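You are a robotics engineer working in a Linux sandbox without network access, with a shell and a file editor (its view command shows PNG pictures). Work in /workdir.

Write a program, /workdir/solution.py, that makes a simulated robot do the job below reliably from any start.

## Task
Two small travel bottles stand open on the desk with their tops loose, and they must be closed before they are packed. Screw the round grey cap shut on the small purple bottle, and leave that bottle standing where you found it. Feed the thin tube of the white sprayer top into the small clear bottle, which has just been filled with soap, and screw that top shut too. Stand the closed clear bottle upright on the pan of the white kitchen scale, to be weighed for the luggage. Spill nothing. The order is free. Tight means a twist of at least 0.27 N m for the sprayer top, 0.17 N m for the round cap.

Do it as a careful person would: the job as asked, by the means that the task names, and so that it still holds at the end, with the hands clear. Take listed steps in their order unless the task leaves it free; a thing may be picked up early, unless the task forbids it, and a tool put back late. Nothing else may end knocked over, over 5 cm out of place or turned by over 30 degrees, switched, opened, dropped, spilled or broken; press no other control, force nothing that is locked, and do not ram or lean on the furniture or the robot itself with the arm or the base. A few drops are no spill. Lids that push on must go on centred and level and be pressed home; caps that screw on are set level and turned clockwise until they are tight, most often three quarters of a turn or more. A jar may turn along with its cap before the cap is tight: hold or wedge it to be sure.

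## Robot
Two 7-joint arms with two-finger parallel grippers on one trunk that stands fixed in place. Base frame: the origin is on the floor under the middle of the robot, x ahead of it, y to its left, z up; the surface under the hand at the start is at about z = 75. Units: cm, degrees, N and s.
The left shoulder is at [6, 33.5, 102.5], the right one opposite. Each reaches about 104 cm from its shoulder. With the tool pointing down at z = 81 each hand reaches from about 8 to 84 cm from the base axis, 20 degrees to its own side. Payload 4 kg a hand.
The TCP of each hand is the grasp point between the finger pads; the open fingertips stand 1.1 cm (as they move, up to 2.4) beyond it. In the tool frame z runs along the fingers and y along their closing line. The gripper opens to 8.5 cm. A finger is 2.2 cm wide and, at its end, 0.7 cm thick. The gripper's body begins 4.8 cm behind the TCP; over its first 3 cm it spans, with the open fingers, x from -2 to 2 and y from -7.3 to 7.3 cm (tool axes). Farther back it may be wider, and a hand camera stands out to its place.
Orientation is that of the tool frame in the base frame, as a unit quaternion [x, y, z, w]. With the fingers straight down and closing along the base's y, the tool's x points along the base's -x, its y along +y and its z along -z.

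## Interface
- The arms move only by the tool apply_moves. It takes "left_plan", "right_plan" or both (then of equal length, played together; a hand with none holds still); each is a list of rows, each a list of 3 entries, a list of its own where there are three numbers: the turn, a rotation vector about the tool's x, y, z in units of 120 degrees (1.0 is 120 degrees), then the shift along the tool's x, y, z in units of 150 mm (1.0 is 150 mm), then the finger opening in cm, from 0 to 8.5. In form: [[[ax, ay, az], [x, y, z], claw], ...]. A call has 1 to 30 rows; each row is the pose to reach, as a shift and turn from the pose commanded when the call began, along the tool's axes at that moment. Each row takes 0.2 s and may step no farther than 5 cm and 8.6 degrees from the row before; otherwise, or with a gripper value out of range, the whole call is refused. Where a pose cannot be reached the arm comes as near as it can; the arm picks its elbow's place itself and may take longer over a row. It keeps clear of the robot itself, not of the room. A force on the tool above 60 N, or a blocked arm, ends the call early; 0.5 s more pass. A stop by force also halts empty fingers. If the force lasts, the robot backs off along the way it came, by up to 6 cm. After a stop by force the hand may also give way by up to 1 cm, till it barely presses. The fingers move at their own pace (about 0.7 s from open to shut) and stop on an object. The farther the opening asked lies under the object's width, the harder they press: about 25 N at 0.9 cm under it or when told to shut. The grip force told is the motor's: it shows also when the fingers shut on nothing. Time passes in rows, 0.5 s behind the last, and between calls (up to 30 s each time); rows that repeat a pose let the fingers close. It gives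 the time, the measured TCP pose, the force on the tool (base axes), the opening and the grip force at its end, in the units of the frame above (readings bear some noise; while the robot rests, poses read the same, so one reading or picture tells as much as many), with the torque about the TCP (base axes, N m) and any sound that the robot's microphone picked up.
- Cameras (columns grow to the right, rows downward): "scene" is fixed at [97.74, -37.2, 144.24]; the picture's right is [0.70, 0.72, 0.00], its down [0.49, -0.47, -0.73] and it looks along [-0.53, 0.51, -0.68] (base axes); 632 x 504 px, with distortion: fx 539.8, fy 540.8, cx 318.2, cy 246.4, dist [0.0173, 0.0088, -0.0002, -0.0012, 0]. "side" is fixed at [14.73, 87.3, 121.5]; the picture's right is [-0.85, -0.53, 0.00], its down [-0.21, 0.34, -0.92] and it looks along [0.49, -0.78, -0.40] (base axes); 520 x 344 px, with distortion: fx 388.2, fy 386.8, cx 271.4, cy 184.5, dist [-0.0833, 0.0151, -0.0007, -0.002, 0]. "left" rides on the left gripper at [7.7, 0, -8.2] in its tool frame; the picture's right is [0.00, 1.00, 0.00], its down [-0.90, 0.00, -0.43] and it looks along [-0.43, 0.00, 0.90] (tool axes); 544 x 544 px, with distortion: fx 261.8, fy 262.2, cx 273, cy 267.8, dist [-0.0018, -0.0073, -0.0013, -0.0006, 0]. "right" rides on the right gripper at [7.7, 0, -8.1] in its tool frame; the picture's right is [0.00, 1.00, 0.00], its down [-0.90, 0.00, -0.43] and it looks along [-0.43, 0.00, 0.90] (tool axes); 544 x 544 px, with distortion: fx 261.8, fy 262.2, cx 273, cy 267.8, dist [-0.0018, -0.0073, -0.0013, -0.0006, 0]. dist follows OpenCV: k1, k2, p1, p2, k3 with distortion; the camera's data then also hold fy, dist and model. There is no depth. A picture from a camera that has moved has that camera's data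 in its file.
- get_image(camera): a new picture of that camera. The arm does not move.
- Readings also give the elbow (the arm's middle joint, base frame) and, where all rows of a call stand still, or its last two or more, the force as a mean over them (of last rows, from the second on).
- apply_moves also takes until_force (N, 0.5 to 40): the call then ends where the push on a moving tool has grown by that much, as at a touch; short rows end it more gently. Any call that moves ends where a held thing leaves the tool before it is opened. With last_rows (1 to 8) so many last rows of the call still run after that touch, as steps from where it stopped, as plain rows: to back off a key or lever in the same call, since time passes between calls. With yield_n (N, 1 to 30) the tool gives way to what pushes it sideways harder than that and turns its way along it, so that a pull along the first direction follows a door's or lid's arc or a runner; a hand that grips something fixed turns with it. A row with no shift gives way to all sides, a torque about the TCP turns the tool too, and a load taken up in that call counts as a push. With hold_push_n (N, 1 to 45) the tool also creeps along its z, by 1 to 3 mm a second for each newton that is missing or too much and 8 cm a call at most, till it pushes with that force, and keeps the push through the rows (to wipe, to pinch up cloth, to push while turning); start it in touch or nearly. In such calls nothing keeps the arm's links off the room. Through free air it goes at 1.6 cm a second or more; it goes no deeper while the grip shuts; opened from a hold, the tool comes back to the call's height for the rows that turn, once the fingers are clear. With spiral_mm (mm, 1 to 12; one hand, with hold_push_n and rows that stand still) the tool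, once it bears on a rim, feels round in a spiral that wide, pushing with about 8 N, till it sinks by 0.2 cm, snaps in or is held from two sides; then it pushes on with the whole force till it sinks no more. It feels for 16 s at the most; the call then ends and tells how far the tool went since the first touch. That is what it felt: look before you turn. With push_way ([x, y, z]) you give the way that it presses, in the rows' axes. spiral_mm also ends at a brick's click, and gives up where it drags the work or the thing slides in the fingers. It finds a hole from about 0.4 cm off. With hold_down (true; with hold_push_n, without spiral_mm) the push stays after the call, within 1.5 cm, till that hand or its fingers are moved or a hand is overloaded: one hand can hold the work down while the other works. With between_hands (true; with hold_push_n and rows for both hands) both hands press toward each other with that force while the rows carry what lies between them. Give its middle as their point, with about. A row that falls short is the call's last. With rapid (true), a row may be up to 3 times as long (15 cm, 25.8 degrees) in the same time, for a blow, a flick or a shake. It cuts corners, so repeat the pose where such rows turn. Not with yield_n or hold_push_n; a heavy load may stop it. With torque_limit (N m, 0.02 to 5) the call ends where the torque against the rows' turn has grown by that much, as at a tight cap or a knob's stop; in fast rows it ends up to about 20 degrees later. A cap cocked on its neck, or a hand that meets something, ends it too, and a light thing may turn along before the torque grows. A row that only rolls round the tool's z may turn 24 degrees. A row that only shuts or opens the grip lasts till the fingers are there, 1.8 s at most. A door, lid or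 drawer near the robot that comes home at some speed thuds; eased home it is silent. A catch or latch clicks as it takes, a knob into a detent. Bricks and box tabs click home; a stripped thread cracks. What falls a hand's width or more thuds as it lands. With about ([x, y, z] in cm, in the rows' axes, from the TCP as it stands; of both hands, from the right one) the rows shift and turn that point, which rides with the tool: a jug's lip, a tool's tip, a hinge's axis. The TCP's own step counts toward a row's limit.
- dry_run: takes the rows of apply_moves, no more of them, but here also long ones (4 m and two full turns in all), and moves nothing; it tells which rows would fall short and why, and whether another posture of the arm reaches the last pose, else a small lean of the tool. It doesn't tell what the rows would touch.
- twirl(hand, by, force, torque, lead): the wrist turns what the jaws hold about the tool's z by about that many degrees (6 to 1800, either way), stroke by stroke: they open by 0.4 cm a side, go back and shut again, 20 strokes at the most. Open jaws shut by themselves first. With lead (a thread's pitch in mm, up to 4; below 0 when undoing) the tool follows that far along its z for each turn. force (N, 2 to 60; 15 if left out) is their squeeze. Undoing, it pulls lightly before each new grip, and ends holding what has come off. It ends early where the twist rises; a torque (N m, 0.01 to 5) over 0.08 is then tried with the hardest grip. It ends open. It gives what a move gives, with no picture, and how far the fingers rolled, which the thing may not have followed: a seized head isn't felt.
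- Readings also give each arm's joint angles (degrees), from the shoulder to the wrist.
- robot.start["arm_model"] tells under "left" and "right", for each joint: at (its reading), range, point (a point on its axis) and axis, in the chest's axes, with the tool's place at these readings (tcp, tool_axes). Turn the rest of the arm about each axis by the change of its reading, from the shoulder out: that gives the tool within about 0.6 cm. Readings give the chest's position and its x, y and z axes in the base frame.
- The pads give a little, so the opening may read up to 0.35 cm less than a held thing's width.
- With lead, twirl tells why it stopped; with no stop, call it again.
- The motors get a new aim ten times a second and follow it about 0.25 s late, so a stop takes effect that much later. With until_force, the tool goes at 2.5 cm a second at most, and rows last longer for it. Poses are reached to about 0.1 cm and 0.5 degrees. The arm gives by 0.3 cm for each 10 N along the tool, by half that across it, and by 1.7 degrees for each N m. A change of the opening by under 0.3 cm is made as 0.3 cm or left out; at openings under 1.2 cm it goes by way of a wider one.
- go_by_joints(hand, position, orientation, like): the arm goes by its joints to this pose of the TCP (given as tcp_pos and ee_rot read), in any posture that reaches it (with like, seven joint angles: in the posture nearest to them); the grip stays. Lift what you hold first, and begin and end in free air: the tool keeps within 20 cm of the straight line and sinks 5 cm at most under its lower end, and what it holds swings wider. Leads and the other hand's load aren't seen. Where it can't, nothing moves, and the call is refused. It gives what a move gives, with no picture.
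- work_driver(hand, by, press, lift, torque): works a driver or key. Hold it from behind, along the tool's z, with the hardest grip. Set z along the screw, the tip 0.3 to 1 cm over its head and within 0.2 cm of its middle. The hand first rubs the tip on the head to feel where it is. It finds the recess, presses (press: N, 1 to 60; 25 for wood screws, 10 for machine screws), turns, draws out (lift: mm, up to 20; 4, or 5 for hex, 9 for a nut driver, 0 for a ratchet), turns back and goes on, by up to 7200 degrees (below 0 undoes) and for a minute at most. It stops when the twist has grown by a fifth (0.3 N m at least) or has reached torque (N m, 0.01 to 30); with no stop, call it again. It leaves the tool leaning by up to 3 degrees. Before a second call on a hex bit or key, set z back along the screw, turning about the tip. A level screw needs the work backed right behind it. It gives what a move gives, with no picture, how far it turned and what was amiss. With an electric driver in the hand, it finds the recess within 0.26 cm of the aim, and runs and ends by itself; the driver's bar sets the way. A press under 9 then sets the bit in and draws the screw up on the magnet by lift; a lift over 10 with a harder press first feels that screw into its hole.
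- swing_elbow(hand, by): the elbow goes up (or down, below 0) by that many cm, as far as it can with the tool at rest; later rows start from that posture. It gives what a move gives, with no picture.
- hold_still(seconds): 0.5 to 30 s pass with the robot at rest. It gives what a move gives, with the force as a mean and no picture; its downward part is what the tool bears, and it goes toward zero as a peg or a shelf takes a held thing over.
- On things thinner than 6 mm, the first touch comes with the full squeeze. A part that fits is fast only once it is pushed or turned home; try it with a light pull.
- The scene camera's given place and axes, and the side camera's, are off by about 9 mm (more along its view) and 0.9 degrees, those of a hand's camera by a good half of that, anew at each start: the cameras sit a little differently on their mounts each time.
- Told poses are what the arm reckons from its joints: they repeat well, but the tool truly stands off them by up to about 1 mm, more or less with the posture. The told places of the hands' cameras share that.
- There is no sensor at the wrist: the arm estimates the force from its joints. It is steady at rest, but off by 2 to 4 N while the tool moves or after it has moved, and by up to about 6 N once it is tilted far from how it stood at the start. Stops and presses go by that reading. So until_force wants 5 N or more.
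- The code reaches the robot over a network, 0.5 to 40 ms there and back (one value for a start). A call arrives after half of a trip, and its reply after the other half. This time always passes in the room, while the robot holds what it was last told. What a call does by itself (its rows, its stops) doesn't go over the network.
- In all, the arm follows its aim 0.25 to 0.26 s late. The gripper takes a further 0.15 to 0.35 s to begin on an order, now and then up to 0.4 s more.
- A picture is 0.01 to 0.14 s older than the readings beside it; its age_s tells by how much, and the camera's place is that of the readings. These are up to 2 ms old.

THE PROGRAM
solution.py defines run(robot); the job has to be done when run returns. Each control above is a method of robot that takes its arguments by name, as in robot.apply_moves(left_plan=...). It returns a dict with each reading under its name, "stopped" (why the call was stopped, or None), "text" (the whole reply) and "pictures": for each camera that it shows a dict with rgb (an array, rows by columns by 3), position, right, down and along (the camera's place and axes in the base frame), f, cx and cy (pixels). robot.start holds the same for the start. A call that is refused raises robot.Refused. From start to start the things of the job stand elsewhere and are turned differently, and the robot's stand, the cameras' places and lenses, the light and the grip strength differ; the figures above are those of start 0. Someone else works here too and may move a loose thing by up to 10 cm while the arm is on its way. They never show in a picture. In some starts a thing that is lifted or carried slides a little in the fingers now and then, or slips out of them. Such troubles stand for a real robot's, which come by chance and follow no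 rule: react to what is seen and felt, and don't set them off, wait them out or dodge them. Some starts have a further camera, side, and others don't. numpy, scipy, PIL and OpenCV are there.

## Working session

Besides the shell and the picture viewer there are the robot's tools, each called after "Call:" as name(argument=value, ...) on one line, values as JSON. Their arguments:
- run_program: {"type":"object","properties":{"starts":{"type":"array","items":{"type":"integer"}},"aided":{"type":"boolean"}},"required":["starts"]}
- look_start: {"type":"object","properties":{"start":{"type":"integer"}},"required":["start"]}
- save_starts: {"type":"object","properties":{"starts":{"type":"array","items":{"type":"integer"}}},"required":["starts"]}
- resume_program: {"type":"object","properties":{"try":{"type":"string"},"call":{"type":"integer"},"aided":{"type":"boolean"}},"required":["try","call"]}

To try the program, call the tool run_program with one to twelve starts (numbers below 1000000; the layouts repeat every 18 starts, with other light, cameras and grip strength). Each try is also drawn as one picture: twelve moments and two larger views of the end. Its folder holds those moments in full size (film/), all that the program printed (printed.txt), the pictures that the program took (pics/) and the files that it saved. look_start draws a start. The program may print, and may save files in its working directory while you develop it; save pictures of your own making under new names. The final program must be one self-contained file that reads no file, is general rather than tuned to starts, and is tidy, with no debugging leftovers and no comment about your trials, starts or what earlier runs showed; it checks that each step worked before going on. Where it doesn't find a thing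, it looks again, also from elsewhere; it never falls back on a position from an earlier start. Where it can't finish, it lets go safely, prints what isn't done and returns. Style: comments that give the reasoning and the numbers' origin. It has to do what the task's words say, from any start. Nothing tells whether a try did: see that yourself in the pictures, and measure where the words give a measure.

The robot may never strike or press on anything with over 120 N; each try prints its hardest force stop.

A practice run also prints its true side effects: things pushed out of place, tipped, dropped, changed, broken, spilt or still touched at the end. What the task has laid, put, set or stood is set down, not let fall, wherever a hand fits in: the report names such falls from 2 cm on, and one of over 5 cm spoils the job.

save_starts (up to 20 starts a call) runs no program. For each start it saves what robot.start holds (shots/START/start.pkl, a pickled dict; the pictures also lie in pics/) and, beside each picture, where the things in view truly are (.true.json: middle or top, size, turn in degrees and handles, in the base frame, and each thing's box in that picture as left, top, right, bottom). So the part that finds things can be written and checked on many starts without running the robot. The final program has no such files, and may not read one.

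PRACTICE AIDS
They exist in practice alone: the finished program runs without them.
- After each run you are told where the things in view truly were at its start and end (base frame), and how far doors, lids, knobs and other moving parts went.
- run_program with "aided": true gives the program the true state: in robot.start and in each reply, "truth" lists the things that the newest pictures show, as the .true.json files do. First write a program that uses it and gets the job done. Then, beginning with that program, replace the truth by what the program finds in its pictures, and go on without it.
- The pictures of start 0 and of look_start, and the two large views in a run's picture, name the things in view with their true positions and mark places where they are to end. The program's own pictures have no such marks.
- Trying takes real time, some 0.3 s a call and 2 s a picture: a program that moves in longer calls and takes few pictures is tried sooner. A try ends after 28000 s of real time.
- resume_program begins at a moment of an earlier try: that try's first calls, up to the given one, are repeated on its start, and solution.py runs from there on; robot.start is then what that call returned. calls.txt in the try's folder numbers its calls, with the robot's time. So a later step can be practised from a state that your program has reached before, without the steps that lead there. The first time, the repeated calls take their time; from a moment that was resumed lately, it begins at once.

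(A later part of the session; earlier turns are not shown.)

```bash
cd /workdir && ls && wc -l src/* && cat build.sh && cat src/p0_head.py
```

```text
__pycache__
build.sh
dev
pics
runs
shots
solution.py
src
start0
tab.py
   49 src/dev_tail.py
   83 src/p0_head.py
  329 src/p1_arm.py
   82 src/p2_things.py
  229 src/p4_plan.py
  333 src/p5_job.py
   32 src/stub_eyes.py
 1137 total
#!/bin/bash
cd /workdir/src
case $1 in
 stub) cat p0_head.py p1_arm.py p2_things.py stub_eyes.py p4_plan.py p5_job.py dev_tail.py > ../solution.py;;
 dev) cat p0_head.py p1_arm.py p2_things.py p3_see.py p4_plan.py p5_job.py dev_tail.py > ../solution.py;;
 final) cat p0_head.py p1_arm.py p2_things.py p3_see.py p4_plan.py p5_job.py | grep -v '^ *note(' > ../solution.py;;
esac
python -m py_compile ../solution.py
"""Close two travel bottles and stand the clear one on the kitchen scale.

One hand holds a bottle from the side while it stands on the desk; the other sets the top on and
screws it down from above. Things are found by laying their outlines over the hand cameras'
pictures, and are looked at again before each grasp. Lengths are in cm, angles in degrees.
"""
from collections import namedtuple

import cv2
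import numpy as np
from scipy.spatial.transform import Rotation

DESK = 75.0             # height of the desk, from the robot's description
UP = np.array([0.0, 0.0, 1.0])
WIDE = 8.5              # the gripper's full opening
SAFE_HEIGHT = 13.0      # over the desk: the tallest thing of the job, a closed bottle, is 11.3 high

Pose = namedtuple("Pose", "p R")    # a place and the axes (columns) there, in the base frame


class Setback(Exception):
    """A step did not work out; the stage may be begun again from a fresh look."""


class Unfinished(Exception):
    """The stage cannot be done."""


def unit(v):
    v = np.asarray(v, float)
    return v / np.linalg.norm(v, axis=-1, keepdims=True)


def heading(azimuth):
    a = np.radians(azimuth)
    return np.array([np.cos(a), np.sin(a), 0.0])


def azimuth_of(v):
    return float(np.degrees(np.arctan2(v[1], v[0])))


def wrap(angle):
    return (angle + 180.0) % 360.0 - 180.0


def turn(vector):
    """The matrix of a rotation vector given in degrees."""
    return Rotation.from_rotvec(vector, degrees=True).as_matrix()


def turn_between(R0, R1):
    """The rotation vector (degrees, in the axes R0) that takes R0 to R1."""
    return Rotation.from_matrix(np.swapaxes(R0, -1, -2) @ R1).as_rotvec(degrees=True)


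def aim(azimuth, pitch):
    """Tool axes with the fingers along azimuth, pitch below level, closing level.

    The camera is on top; with a pitch over 90 the hand has tipped over and it is underneath.
    """
    h, p = heading(azimuth), np.radians(pitch)
    z = np.cos(p) * h - np.sin(p) * UP
    x = np.sin(p) * h + np.cos(p) * UP
    return np.column_stack([x, np.cross(z, x), z])


def shifted(pose, by):
    return Pose(pose.p + by, pose.R)


def between(a, b, step, angle):
    """Poses from a (left out) straight to b, at most step and angle apart."""
    w = turn_between(a.R, b.R)
    n = int(max(np.linalg.norm(b.p - a.p) / step, np.linalg.norm(w) / angle)) + 1
    parts = np.arange(1, n + 1)[:, None] / n
    return [Pose(p, R) for p, R in zip(a.p + parts * (b.p - a.p), a.R @ turn(parts * w))]


def stacked(poses):
    return Pose(np.array([s.p for s in poses]), np.array([s.R for s in poses]))
```

```bash
cd /workdir && cat src/p1_arm.py
```

```text
# ------------------------------------------------------------------------------------------------
# The arm: its joints, the room it takes up, and its moves
# ------------------------------------------------------------------------------------------------

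class Chain:
    """Kinematics of one arm, from the start's arm_model. All methods take many postures at once."""

    LEVER = 30.0            # cm that one radian of turn counts for: about the length of the hand
    SWIVELS = (0, 20, 40)   # of the elbow, from straight up outward

    def __init__(self, start, side):
        model = start["arm_model"][side]
        chest, origin = np.array(start["chest axes"]).T, np.array(start["chest position"])
        self.at, self.range = np.array(model["at"]), np.array(model["range"])
        self.points = np.array(model["point"]) @ chest.T + origin
        self.axes = unit(np.array(model["axis"]) @ chest.T)
        self.cross = np.array([np.cross(np.eye(3), a) for a in self.axes])
        self.tcp = chest @ model["tcp"] + origin
        self.tool = Rotation.from_matrix(chest @ np.array(model["tool_axes"]).T).as_matrix()
        self.shoulder = self.points[1]
        self.lengths = np.linalg.norm(np.diff([*self.points[1::2], self.tcp], axis=0), axis=1)
        # With all joints at 0 the arm stands straight up, and they turn about z and y by turns.
        # The two arms are mirror images, so their z joints count opposite ways.
        s = np.sign(self.axes[0, 2])
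        self.sense = np.array([s, 1, -s, 1, -s, 1, -s])
        joints = Rotation.identity()
        for axis, angle in zip("zyzyzyz", self.at * self.sense):
            joints = joints * Rotation.from_euler(axis, angle, degrees=True)
        self.flange = joints.inv() * Rotation.from_matrix(self.tool)

    def forward(self, q):
        """The tool's pose, and a point on each joint's axis with that axis."""
        R, t = np.tile(np.eye(3), (len(q), 1, 1)), np.zeros((len(q), 3))
        points, axes = np.empty((len(q), 7, 3)), np.empty((len(q), 7, 3))
        for i, K in enumerate(self.cross):
            points[:, i], axes[:, i] = R @ self.points[i] + t, R @ self.axes[i]
            a = np.radians(q[:, i] - self.at[i])[:, None, None]
            R = R @ (np.eye(3) + np.sin(a) * K + (1 - np.cos(a)) * (K @ K))
            t = points[:, i] - R @ self.points[i]
        return Pose(R @ self.tcp + t, R @ self.tool), points, axes

    def solve(self, goal, q, rounds=4):
        """Damped least squares from q on, much as the robot follows rows. Gives q and the miss."""
        for _ in range(rounds):
            tool, points, axes = self.forward(q)
            twist = Rotation.from_matrix(goal.R @ np.swapaxes(tool.R, 1, 2)).as_rotvec()
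            miss = np.hstack([goal.p - tool.p, self.LEVER * twist])
            Jt = np.concatenate([np.cross(axes, tool.p[:, None] - points), self.LEVER * axes], 2)
            step = Jt @ np.linalg.solve(np.swapaxes(Jt, 1, 2) @ Jt + 2 * np.eye(6), miss[:, :, None])
            step = np.degrees(step[:, :, 0])
            q = q + step / np.maximum(1, np.abs(step).max(1, keepdims=True) / 20)
        return q, np.linalg.norm(miss, axis=1)

    def postures(self, goal):
        """For each goal, the postures with the elbow at each of SWIVELS and the wrist bent either way.

        Shoulder and wrist are ball joints to within about a centimetre, which solve then makes good.
        """
        upper, fore, reach = self.lengths
        line = goal.p - reach * goal.R[:, :, 2] - self.shoulder
        span = np.clip(np.linalg.norm(line, axis=1, keepdims=True), upper - fore + 1, upper + fore - 0.1)
        at_shoulder = np.arccos((upper ** 2 + span ** 2 - fore ** 2) / (2 * upper * span))
        bend = np.degrees(np.arccos((span ** 2 - upper ** 2 - fore ** 2) / (2 * upper * fore)))
        line, found = unit(line), []
        for swivel in self.SWIVELS:
            hinge = Rotation.from_rotvec(-np.sign(self.shoulder[1]) * swivel * line, degrees=True).apply(
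                unit(np.cross(UP, line)))
            along = Rotation.from_rotvec(-at_shoulder * hinge).apply(line)
            arm = Rotation.from_matrix(np.stack([np.cross(hinge, along), hinge, along], 2))
            first = arm.as_euler("ZYZ", degrees=True)
            first = np.where(np.abs(first[:, 2:]) > 100, first * [1, -1, 1] + [180, 0, 180], first)
            wrist = (arm * Rotation.from_euler("y", bend, degrees=True)).inv() * Rotation.from_matrix(goal.R)
            last = (wrist * self.flange.inv()).as_euler("ZYZ", degrees=True)
            found += [np.hstack([first, bend, twin]) for twin in (last, last * [1, -1, 1] + [180, 0, 180])]
        q = wrap(np.stack(found, 1) * self.sense)
        goal = Pose(np.repeat(goal.p, len(found), 0), np.repeat(goal.R, len(found), 0))
        return wrap(self.solve(goal, q.reshape(-1, 7))[0]).reshape(q.shape)

    def strain(self, q):
        """How awkward postures are: 0 when easy, infinite within 6 degrees of a joint's stop."""
        room = np.minimum(q - self.range[:, 0], self.range[:, 1] - q)
        cost = (np.maximum(0, 1 - room / [40, 25, 40, 20, 45, 20, 45]) ** 2).sum(-1) * 4
        cost += 2 * np.maximum(0, 1 - np.abs(q[..., 5]) / 25) ** 2      # a straight wrist is singular,
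        cost += 2 * np.maximum(0, 1 - q[..., 1] / 20) ** 2              # an upright upper arm too,
        cost += 3 * np.maximum(0, 1 - (q[..., 3] - 12) / 25) ** 2       # and so is a straight elbow
        return np.where((room.min(-1) < 6) | (q[..., 3] < 15), np.inf, cost)


def fingertip(opening):
    """How far the fingertips stand beyond the TCP: they swing on links 5.7 long, from 1.1 to 2.4."""
    return np.sqrt(5.715 ** 2 - (opening / 2 - 0.6) ** 2) - 3.3


def hand_boxes(opening):
    """The hand as boxes in the tool frame, rows of (x0, y0, z0), (x1, y1, z1); y counts both ways."""
    half, tip = opening / 2, fingertip(opening)
    return np.array([
        [(-1.1, half, tip - 3.8), (1.1, half + 0.8, tip)],                      # pad
        [(-0.8, half, tip - 3.8), (0.8, half + 1.5, tip - 1.2)],                # back of the pad
        [(-2.0, half, -4.8), (2.0, half + 2.8, tip - 3.4)],                     # finger links
        [(-2.0, 0.0, -9.0), (2.0, 6.4 + 0.9 * (opening / WIDE) ** 2, -4.6)],    # palm and knuckles
        [(-3.7, 0.0, -16.5), (3.7, 3.7, -7.8)],                                 # motor housing
        [(-5.6, 0.0, -12.0), (0.0, 2.0, -8.0)],                                 # plug on the underside
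        [(0.0, 0.0, -11.5), (10.0, 1.4, -8.0)],                                 # camera on its bracket
        [(0.0, 0.0, -16.5), (7.5, 4.5, -14.3)]])                                # module on the wrist


def box_points(boxes, count):
    """A lattice of count points a side in each box, and their mirror images in y."""
    steps = np.linspace(0, 1, count)
    lattice = np.stack(np.meshgrid(steps, steps, steps), -1).reshape(-1, 3)
    points = (boxes[:, :1] + lattice * (boxes[:, 1:] - boxes[:, :1])).reshape(-1, 3)
    return np.vstack([points, points * [1, -1, 1]])


def box_gaps(boxes, local):
    """Distance from points in the tool frame to the nearest box."""
    local = np.stack([local[..., 0], np.abs(local[..., 1]), local[..., 2]], -1)[..., None, :]
    out = np.maximum(np.maximum(boxes[:, 0] - local, local - boxes[:, 1]), 0)
    return np.sqrt((out * out).sum(-1).min(-1))


LINK_RADIUS = 4.8       # of the arm's tubes and joints


def link_points(joints):
    """Centres of the balls that stand for the arm from the elbow to the gripper's flange."""
    parts = np.linspace(0, 1, 8)[:, None]
    elbow, wrist, flange = (joints[..., None, i, :] for i in (3, 5, 6))
    return np.concatenate([elbow + parts * (wrist - elbow),
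                           wrist + parts[::2] * 0.85 * (flange - wrist)], -2)


class Room:
    """What a hand must keep off: the desk, the scale, points on things, and balls of the other arm."""

    def __init__(self, points, balls=None, scale=None):
        self.points, self.scale = np.asarray(points, np.float32).reshape(-1, 3), scale
        self.balls = np.zeros((0, 3)) if balls is None else balls

    def with_arm(self, chain, q, opening):
        tool, joints, _ = chain.forward(q[None])
        hand = box_points(hand_boxes(opening), 4) @ tool.R[0].T + tool.p[0]
        return Room(np.vstack([self.points, hand]), np.vstack([self.balls, link_points(joints)[0]]), self.scale)

    def floor(self, points):
        if self.scale is None:
            return DESK
        return DESK + self.scale.HEIGHT * self.scale.covers(points, 0.5)

    def hand_gap(self, tool, boxes):
        """The least clearance of the hand at each of these poses."""
        corners = box_points(boxes, 2) @ np.swapaxes(tool.R, 1, 2) + tool.p[:, None]
        pads = np.arange(corners.shape[1]) % (8 * len(boxes)) < 8       # they may come 0.2 over the desk
        gaps = (corners[..., 2] - self.floor(corners) + 0.55 * pads).min(1)
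        boxes = boxes.astype(np.float32)
        for i, (p, R) in enumerate(zip(*tool)):
            for points, radius in ((self.points, 0.0), (self.balls, LINK_RADIUS)):
                local = ((points - p) @ R).astype(np.float32)
                near = local[(np.abs(local - [2, 0, -7]) < np.array([11, 10, 13]) + radius).all(1)]
                if len(near):
                    gaps[i] = min(gaps[i], box_gaps(boxes, near).min() - radius)
        return gaps

    def link_gap(self, joints):
        """The least clearance of the arm's links in each of these postures."""
        own = link_points(joints)
        gaps = (own[..., 2] - DESK).min(-1)
        gaps = np.minimum(gaps, 76.0 - np.abs(own[..., 1]).max(-1))     # no farther out than needed
        gaps = np.minimum(gaps, np.linalg.norm(own[..., :2], axis=-1).min(-1) - 8)     # the robot's mast
        for points, radius in ((self.points[::3], 0.0), (self.balls, LINK_RADIUS)):
            if len(points):
                square = (own ** 2).sum(-1)[..., None] + (points ** 2).sum(-1) - 2 * own @ points.T
                gaps = np.minimum(gaps, np.sqrt(np.maximum(square.min((-2, -1)), 0)) - radius)
        return gaps - LINK_RADIUS


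MARGIN = 0.7            # least clearance; things are placed to about 0.2 and the arm to 0.1
Plan = namedtuple("Plan", "cost index route first last")    # first, last: postures at the route's ends


class Hand:
    """One arm with its gripper. link.reading is the robot's latest reply."""

    def __init__(self, link, side):
        self.link, self.side = link, side
        self.chain = Chain(link.reading, side)
        self.asked = WIDE           # the opening last asked for
        self.held = None            # the thing between the fingers
        self.way_out = []           # poses that lead back up to SAFE_HEIGHT, the nearest last

    def read(self, name):
        return np.array(self.link.reading[f"{self.side}_{name}"], float)

    @property
    def pose(self):
        return Pose(self.read("tcp_pos"), Rotation.from_quat(self.read("ee_rot")).as_matrix())

    @property
    def joints(self):
        return self.read("joint angles")

    @property
    def opening(self):
        return float(self.read("opening"))

    def rows(self, poses):
        here = self.pose
        return [[(turn_between(here.R, s.R) / 120).tolist(), ((s.p - here.p) @ here.R / 15).tolist(),
                 self.asked] for s in poses]

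    def play(self, rows, **options):
        return self.link.call("apply_moves", **{self.side + "_plan": rows}, **options)["stopped"]

    def grip(self, opening):
        self.asked = float(opening)
        self.play([[[0, 0, 0], [0, 0, 0], self.asked]])
        return self.opening

    def move(self, *goals, step=3.0, angle=8.0):
        """Go through the goals in straight lines, step cm a row at most."""
        poses = [self.pose]
        for goal in goals:
            poses += between(poses[-1], goal, step, angle)
        for i in range(1, len(poses), 30):
            stopped = self.play(self.rows(poses[i:i + 30]))
            if stopped:
                raise Setback(f"the {self.side} hand was stopped: {stopped}")
            if np.linalg.norm(self.pose.p - poses[i:i + 30][-1].p) > 0.8:
                raise Setback(f"the {self.side} hand fell short of its goal")

    def choose(self, routes, boxes, room, extra=0.0, start=None, margin=MARGIN):
        """Plans for those routes (lists of poses) that the arm can follow, the easiest first.

        extra is each route's own cost. With start the arm must begin from that posture.
        """
        paths, costs, kept = [], [], []
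        for i, route in enumerate(routes):
            if room.hand_gap(stacked(route[1:]), boxes).min() < margin:
                continue
            path = route[:1] + [s for a, b in zip(route, route[1:]) for s in between(a, b, 2.5, 12)]
            gap = room.hand_gap(stacked(path), boxes).min()
            if gap >= margin:
                paths.append(path)
                costs.append(np.broadcast_to(extra, len(routes))[i] + max(0.0, 1.8 - gap) * 1.5)
                kept.append(i)
        if not paths:
            return []
        if start is None:
            first = self.chain.postures(stacked([path[0] for path in paths]))
        else:
            first = np.tile(start, (len(paths), 1, 1))
        kinds = first.shape[1]
        q = first = first.reshape(-1, 7)
        worst = np.zeros(len(q))
        for k in range(max(map(len, paths))):
            goal = stacked([path[min(k, len(path) - 1)] for path in paths for _ in range(kinds)])
            before = q
            q, miss = self.chain.solve(goal, q)
            gap = room.link_gap(self.chain.forward(q)[1])
            blocked = (miss > 0.3) | (gap < 1.5) | (np.abs(q - before).max(1) > 40)
            worst = np.maximum(worst, np.where(blocked, np.inf, self.chain.strain(q)))
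        total = worst + np.repeat(costs, kinds) + np.abs(first - self.joints).max(1) / 200
        total += 0.25 * (np.arange(len(q)) % kinds // 2)        # an outward elbow only where it helps
        best = total.reshape(-1, kinds).argmin(1) + kinds * np.arange(len(paths))
        plans = [Plan(total[j], i, routes[i], first[j], q[j]) for i, j in zip(kept, best) if total[j] < np.inf]
        return sorted(plans, key=lambda plan: plan.cost)

    def is_free(self, corners, boxes, room):
        """Whether the path through these postures stays up high and off the other arm."""
        q = np.vstack([np.linspace(a, b, int(np.abs(b - a).max() / 4) + 2) for a, b in zip(corners, corners[1:])])
        if (q < self.chain.range[:, 0] + 2).any() or (q > self.chain.range[:, 1] - 2).any():
            return False
        tool, joints, _ = self.chain.forward(q)
        points = box_points(boxes, 2) @ np.swapaxes(tool.R, 1, 2) + tool.p[:, None]
        # Beyond the things of the job stands taller clutter, and behind the hands the robot's trunk.
        height = (points[..., 2] - DESK - np.clip(points[..., 0] - 82, 0, 10)).min(1) - SAFE_HEIGHT + 1.5
        behind = points[..., 0].min(1) - 16
        for gaps in (lambda: height, lambda: behind, lambda: room.link_gap(joints) - 3,
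                     lambda: room.hand_gap(tool, boxes) - 2):
            gaps = gaps()
            if gaps.min() < min(0.0, gaps[0] - 0.2, gaps[-1] - 0.2):     # the ends may be tighter
                return False
        return True

    def travel(self, goal, posture, boxes, room):
        """Go to a pose at SAFE_HEIGHT by the joints, by way of one other posture if need be."""
        spread = np.random.default_rng(0).normal(size=(400, 7)) * [25, 20, 20, 25, 40, 35, 40]
        spread *= np.linspace(0.2, 1.5, len(spread))[:, None]
        detours = [None] + list(spread + [0, -10, 0, 0, 0, 0, 0])      # leaning back lifts the hand
        refusals = 0
        for detour in detours:
            here = self.joints
            corners = [here, posture] if detour is None else [here, (here + posture) / 2 + detour, posture]
            if not self.is_free(corners, boxes, room):
                continue
            try:
                for a, b in zip(corners, corners[1:]):
                    self.hop(a, b, goal if b is posture else None)
                return
            except self.link.robot.Refused:
                refusals += 1
                if refusals > 5:
                    break
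        raise Setback(f"no free way for the {self.side} arm")

    def hop(self, a, b, goal):
        """Follow the joints' straight line in short hops, so that the robot keeps to that line."""
        count = int(np.abs((b - a) / [45, 45, 45, 45, 70, 45, 100]).max()) + 1
        for k, q in enumerate(np.linspace(a, b, count + 1)[1:], 1):
            tool = self.chain.forward(q[None])[0]
            p, R = goal if goal is not None and k == count else (tool.p[0], tool.R[0])
            reply = self.link.call("go_by_joints", hand=self.side, position=p.tolist(), like=q.tolist(),
                                   orientation=Rotation.from_matrix(R).as_quat().tolist())
            if reply["stopped"]:
                raise Setback(f"the {self.side} arm was stopped: {reply['stopped']}")


class Link:
    """The robot and its latest readings."""

    def __init__(self, robot):
        self.robot, self.reading = robot, robot.start

    def call(self, name, **arguments):
        self.reading = getattr(self.robot, name)(**arguments)
        return self.reading
```

```bash
cd /workdir && cat src/p2_things.py src/p4_plan.py
```

```text
# ------------------------------------------------------------------------------------------------
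# The things of the job
# ------------------------------------------------------------------------------------------------

def rings(radius, heights, count=10):
    angles = np.linspace(0, 2 * np.pi, count, endpoint=False)
    return np.array([(radius * np.cos(a), radius * np.sin(a), z) for z in heights for a in angles])


class Upright:
    """A round thing that stands on the desk. place is the middle of its foot, None while unknown."""

    def __init__(self, name, radius, height):
        self.name, self.radius, self.height = name, radius, height
        self.place = None

    @property
    def pose(self):
        return Pose(self.place, np.eye(3))

    def points(self):
        return self.place + rings(self.radius, np.linspace(0.5, self.height, int(self.height) + 1))


class Bottle(Upright):
    def __init__(self, name, radius, height, closed_height):
        super().__init__(name, radius, height)
        self.mouth, self.closed_height = height, closed_height
        self.top = None             # the top that sits on its neck
        self.tight = False


class Sprayer:
    """place is the middle of its ribbed collar, axis the way from there along the tube."""

    name = "sprayer top"
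    radius = 1.22       # of the collar
    TUBE = 6.8          # from the collar's middle to the tube's tip
    HOOD = 3.0          # and to the top of the hood

    def __init__(self):
        self.place = self.axis = None

    @property
    def pose(self):
        return Pose(self.place, turn(azimuth_of(self.axis) * UP))

    def points(self):
        across = unit(np.cross(self.axis, [0.01, 0.0, 1.0]))
        axes = np.array([across, np.cross(self.axis, across), self.axis])
        local = np.vstack([rings(self.radius, [-0.7, 0.7]), rings(1.0, [-self.HOOD, -2.2, -1.4]),
                           rings(0.3, np.linspace(1.5, self.TUBE, 7), 3)])
        return self.place + local @ axes


class Scale:
    """place is the middle of its foot, way the direction from its display to its far end."""

    name = "kitchen scale"
    LENGTH, WIDTH, HEIGHT = 22.0, 17.0, 1.8
    PAN = 1.8           # the pan's middle lies this far beyond the scale's; the keys are in front

    def __init__(self):
        self.place = self.way = None

    @property
    def axes(self):
        return np.column_stack([self.way, np.cross(UP, self.way), UP])

    @property
    def pan(self):
        return self.place + self.PAN * self.way + self.HEIGHT * UP

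    def covers(self, points, margin):
        local = np.abs((points - self.place) @ self.axes)
        return (local[..., 0] < self.LENGTH / 2 + margin) & (local[..., 1] < self.WIDTH / 2 + margin)

    def points(self):
        rim = [(a, b, 1) for t in np.linspace(-1, 1, 16) for s in (-1, 1) for a, b in ((s, t), (t, s))]
        return self.place + (np.array(rim) * [self.LENGTH / 2, self.WIDTH / 2, self.HEIGHT]) @ self.axes.T


# ------------------------------------------------------------------------------------------------
# Planning: which hand does what, and from which side
# ------------------------------------------------------------------------------------------------

OPEN_FOR = {"bottle": 6.6, "cap": 5.4, "sprayer": 4.2}     # 0.9 to 1.8 of play on each side
STROKE = 80.0           # of the wrist; a longer one would swing the knuckles into the holder's camera
CAP_GRIP = 1.3          # fingertips this far above the cap's rim stay clear of the holder's fingers
CAP_SEAT = 6.65         # height of the cap's rim when it has been set on the purple bottle
COLLAR_SEAT = 8.1       # and of the collar's middle on the clear bottle

Station = namedtuple("Station", "cost holder worker hold")


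def lifted(pose, boxes):
    """The pose raised till the whole hand is at SAFE_HEIGHT."""
    lowest = (box_points(boxes, 2) @ pose.R.T + pose.p)[:, 2].min()
    return shifted(pose, max(0.0, DESK + SAFE_HEIGHT - lowest) * UP)


def side_route(place, azimuth, pitch, height):
    """Down to a grasp on a bottle's side, with the bottle 1 cm beyond the TCP, mid pad."""
    R = aim(azimuth, pitch)
    grasp = Pose(place + height * UP - R[:, 2], R)
    return [lifted(shifted(grasp, -5.0 * R[:, 2]), hand_boxes(OPEN_FOR["bottle"])),
            shifted(grasp, -4.0 * R[:, 2] + 2.5 * UP), grasp]


def cap_route(cap, azimuth):
    grasp = Pose(cap.place + (CAP_GRIP + fingertip(2 * cap.radius)) * UP, aim(azimuth, 90))
    return [shifted(grasp, SAFE_HEIGHT * UP), shifted(grasp, 4.0 * UP), grasp]


def sprayer_route(sprayer, way, lean, by_hood):
    """Down to the collar, or to the hood where the collar is hemmed in.

    The hand leans by lean toward the hood; with way 1 its camera is over the tube, with -1 opposite.
    """
    level = unit(sprayer.axis * [1, 1, 0])
    R, a = aim(azimuth_of(way * level), 90 - way * lean), np.radians(lean)
    # The pads' rear corner stops 0.25 over the desk. Their front corner goes so far that they
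    # cover the collar, or stays just behind it.
    front = sprayer.place + level * (-0.9 if by_hood else 1.1 + lean / 100)
    front[2] = sprayer.place[2] - sprayer.radius + 0.25 + 2.2 * np.sin(a)
    grasp = Pose(front - R @ [way * 1.1, 0, fingertip(2 * sprayer.radius)], R)
    back = lean / 9
    return [shifted(grasp, -back * R[:, 2] + (SAFE_HEIGHT - back * np.cos(a)) * UP),
            shifted(grasp, -3.0 * R[:, 2] + 1.5 * UP), grasp]


def sprayer_pose(collar, axis, place, azimuth):
    """The tool pose that puts a held sprayer (collar, axis in the tool frame) at place, tube down."""
    pitch = np.degrees(np.arctan2(axis[2], -axis[0])) % 360
    R = aim(azimuth if pitch <= 90 else azimuth + 180, pitch)
    R = turn(np.degrees(np.cross(R @ axis, -UP))) @ R       # takes out a small lean between the pads
    return Pose(place - R @ collar, R)


def feed_route(collar, axis, place, azimuth):
    """From over the bottle down to the seat, and away along the fingers' own line."""
    seat = sprayer_pose(collar, axis, place + COLLAR_SEAT * UP, azimuth)
    away = shifted(seat, -3.5 * seat.R[:, 2] + 1.0 * UP)
    return [shifted(seat, (SAFE_HEIGHT + Sprayer.TUBE - COLLAR_SEAT) * UP), seat,
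            shifted(seat, 1.0 * UP), away, lifted(away, hand_boxes(4.0))]


def screw_route(place, holder_azimuth):
    """From above down to the top and through one stroke, with the camera away from the holder."""
    first, last = (aim(holder_azimuth + s * STROKE / 2, 90) for s in (1, -1))
    return [Pose(place + 17.0 * UP, first), Pose(place + 9.3 * UP, first),
            Pose(place + 9.3 * UP, last), Pose(place + 17.0 * UP, last)]


class Planner:
    def __init__(self, hands, things, scale):
        self.hands, self.things, self.scale = hands, things, scale
        self.on_desk = []           # places where things have stood: the desk lies between them

    def other(self, hand):
        return self.hands[1 - self.hands.index(hand)]

    def room(self, skip=(), arm=None):
        """The known things but those in skip and those in a hand, and with arm that arm as it stands."""
        held = [hand.held for hand in self.hands]
        known = [t for t in self.things if t.place is not None and t not in skip and t not in held]
        room = Room(np.vstack([np.zeros((0, 3))] + [t.points() for t in known]),
                    scale=self.scale if self.scale in known else None)
        return room if arm is None else room.with_arm(arm.chain, arm.joints, arm.opening)

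    def inside(self, place):
        """How far a place lies inside the part of the desk that is known."""
        known = self.on_desk + [t.place for t in self.things if t.place is not None]
        if self.scale.place is not None:
            known = known + list(self.scale.points())
        hull = cv2.convexHull(np.array(known, np.float32)[:, :2].copy())
        return cv2.pointPolygonTest(hull, (float(place[0]), float(place[1])), True)

    def picks(self, hand, top, room):
        if isinstance(top, Sprayer):
            # A lean of 45 degrees leaves the hand a good slope both here and over the bottle.
            kinds = [(1, 45, 0.0), (1, 37, 0.6), (-1, 35, 2.5), (-1, 25, 2.5), (-1, 15, 3.0), (-1, 5, 3.5)]
            routes = [sprayer_route(top, way, lean, hood) for hood in (0, 1) for way, lean, _ in kinds]
            costs = [cost + 2.0 * hood for hood in (0, 1) for *_, cost in kinds]
            return hand.choose(routes, hand_boxes(OPEN_FOR["sprayer"]), room, costs)
        routes = [cap_route(top, azimuth) for azimuth in range(-180, 180, 30)]
        return hand.choose(routes, hand_boxes(OPEN_FOR["cap"]), room)

    def feeds(self, hand, collar, axis, place, holder_azimuth, room):
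        """Ways to feed the tube in; at right angles to the holder the two cameras tell the most."""
        angles = [sign * angle for sign in (1, -1) for angle in (90, 105, 120, 135, 150)]
        routes = [feed_route(collar, axis, place, holder_azimuth + angle) for angle in angles]
        return hand.choose(routes, hand_boxes(3.6), room, [(abs(a) - 90) / 60 for a in angles], margin=0.45)

    def station(self, bottle, top, place, good_enough=3.0):
        """The easiest way to close the bottle at that place, or None."""
        own = bottle.points() - bottle.place + place
        others = self.room(skip=[bottle, top] if bottle.top else [bottle])
        room = Room(np.vstack([others.points, own]), scale=others.scale)
        emptied = self.room(skip=[bottle, top])
        # (pitch, height): the flatter the holder, the more room above; the plug under it needs 1.2.
        grips = [(22, 3.1, 0.0)] + ([] if isinstance(top, Sprayer) else [(20, 4.7, 2.0)])
        kinds = [(azimuth, *grip) for azimuth in range(-110, 111, 10) for grip in grips]
        routes = [side_route(place, *kind[:3]) for kind in kinds]
        best = None
        for holder in self.hands:
            worker = self.other(holder)
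            upright = [screw_route(place, azimuth) for azimuth in (-60, 60)]
            if not worker.choose(upright, hand_boxes(4.2), Room([])):
                continue
            if not bottle.top and not self.picks(worker, top, room):
                continue
            for hold in holder.choose(routes, hand_boxes(OPEN_FOR["bottle"]), room, [k[3] for k in kinds])[:12]:
                if best and (hold.cost >= best.cost or best.cost < good_enough):
                    break
                arm = (holder.chain, hold.last, 2 * bottle.radius)
                cost = hold.cost + self.work(worker, bottle, top, place, kinds[hold.index][0],
                                             room.with_arm(*arm), emptied, emptied.with_arm(*arm))
                if cost < (best.cost if best else np.inf):
                    best = Station(cost, holder, worker, hold)
        return best

    def screws(self, hand, place, holder_azimuth, emptied, beside_holder):
        # How the two hands lie to each other is fixed and leaves room; only the arms need checking.
        room = Room(emptied.points, beside_holder.balls, emptied.scale)
        return hand.choose([screw_route(place, holder_azimuth)], hand_boxes(4.2), room)

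    def work(self, hand, bottle, top, place, holder_azimuth, room, emptied, beside_holder):
        """What the second hand's part costs with the holder in place."""
        screws = self.screws(hand, place, holder_azimuth, emptied, beside_holder)
        if not screws or bottle.top:
            return screws[0].cost if screws else np.inf
        for pick in self.picks(hand, top, room):
            if not isinstance(top, Sprayer):
                return screws[0].cost + pick.cost
            p, R = pick.route[-1]
            feeds = self.feeds(hand, (top.place - p) @ R, top.axis @ R, place, holder_azimuth, beside_holder)
            if feeds:
                return screws[0].cost + pick.cost + feeds[0].cost
        return np.inf

    def work_spots(self, bottle, top):
        """Free places of the desk where the bottle can be closed, the best first."""
        points = self.room(skip=[bottle]).points
        spots = []
        for x in range(44, 72, 4):
            for y in range(-32, 33, 4):
                spot = np.array([x, y, DESK])
                free = np.linalg.norm(points[:, :2] - spot[:2], axis=1).min()
                if free > 5.5 and self.inside(spot) > -1.0 and not self.scale.covers(spot, 4.0):
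                    way = np.linalg.norm(spot - bottle.place)
                    spots.append((way / 15 + np.linalg.norm(spot[:2] - [56, 0]) / 12 - min(free, 12) / 4, x, y))
        found = []
        for rough, x, y in sorted(spots)[:24]:
            spot = np.array([x, y, DESK])
            station = self.station(bottle, top, spot, good_enough=5.0)
            if station:
                found.append((station.cost + rough, x, y))
            if len(found) >= 3:
                break
        return [np.array([x, y, DESK]) for _, x, y in sorted(found)]

    def carries(self, hand, bottle, grasp, posture, goal, turns, room, high=False):
        """Ways to carry the bottle upright to goal: low, so that it stays standing if it slips."""
        start, points = bottle.place, room.points
        aside = np.cross(UP, unit(goal - start + 1e-6))
        on_scale = max(start[2], goal[2]) > DESK + 1
        heights = [2.8] if on_scale else [1.0, 2.8]
        for height in [SAFE_HEIGHT] if high else heights + [4.2]:
            routes, costs = [], []
            for part, offset in [(0.5, 0)] + [(t, s * d) for d in (6, 12, 19) for s in (1, -1) for t in (0.25, 0.5, 0.75)]:
                corners = np.array([start, start + part * (goal - start) + offset * aside, goal])
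                corners[:, 2] = DESK + height
                line = np.vstack([np.linspace(a, b, 25) for a, b in zip(corners, corners[1:])])
                tall = points[points[:, 2] > DESK + height - 0.8]
                gaps = np.linalg.norm(line[:, None, :2] - tall[:, :2], axis=2).min(1, initial=99) - bottle.radius
                if gaps.min() < min(1.5, gaps[0] - 0.1, gaps[-1] - 0.1) or self.inside(corners[1]) < -3:
                    continue
                for by in turns:
                    poses = [Pose(at + turn(t * by * UP) @ (grasp.p - start), turn(t * by * UP) @ grasp.R)
                             for at, t in zip([*corners, goal], (0, part, 1, 1))]
                    back = shifted(poses[-1], -4.0 * poses[-1].R[:, 2] + 2.5 * UP)
                    routes.append([grasp, *poses, back, lifted(back, hand_boxes(OPEN_FOR["bottle"]))])
                    costs.append(abs(offset) / 10 + abs(by) / 90 + height / 3)
                if len(routes) >= 5 * len(turns):
                    break
            plans = hand.choose(routes, hand_boxes(OPEN_FOR["bottle"]), room, costs, start=posture)
            if plans:
                return plans
        return []

    def removal(self, bottle, goal, turns, high):
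        """The hand and the grasp that take the bottle to goal most easily, or None."""
        kinds = [(azimuth, pitch, cost) for azimuth in range(-75, 76, 15)
                 for pitch, cost in ((40, 0.0), (30, 0.3), (50, 0.5), (22, 1.0))]
        routes = [side_route(bottle.place, azimuth, pitch, 4.0) for azimuth, pitch, _ in kinds]
        # The clutter stands at the back of the desk, so a grasp from the front is the safest.
        costs = [cost + (azimuth / 60) ** 2 for azimuth, _, cost in kinds]
        room, emptied = self.room(), self.room(skip=[bottle])
        grasps = [(plan.cost, i, plan.index, plan) for i, hand in enumerate(self.hands)
                  for plan in hand.choose(routes, hand_boxes(OPEN_FOR["bottle"]), room, costs)[:8]]
        best = None
        for cost, i, _, plan in sorted(grasps):
            if best and cost + 1.5 > best[0]:
                break
            carries = self.carries(self.hands[i], bottle, plan.route[-1], plan.last, goal, turns, emptied, high)
            if carries and (not best or cost + carries[0].cost < best[0]):
                best = (cost + carries[0].cost, self.hands[i], plan)
        return best and best[1:]
```

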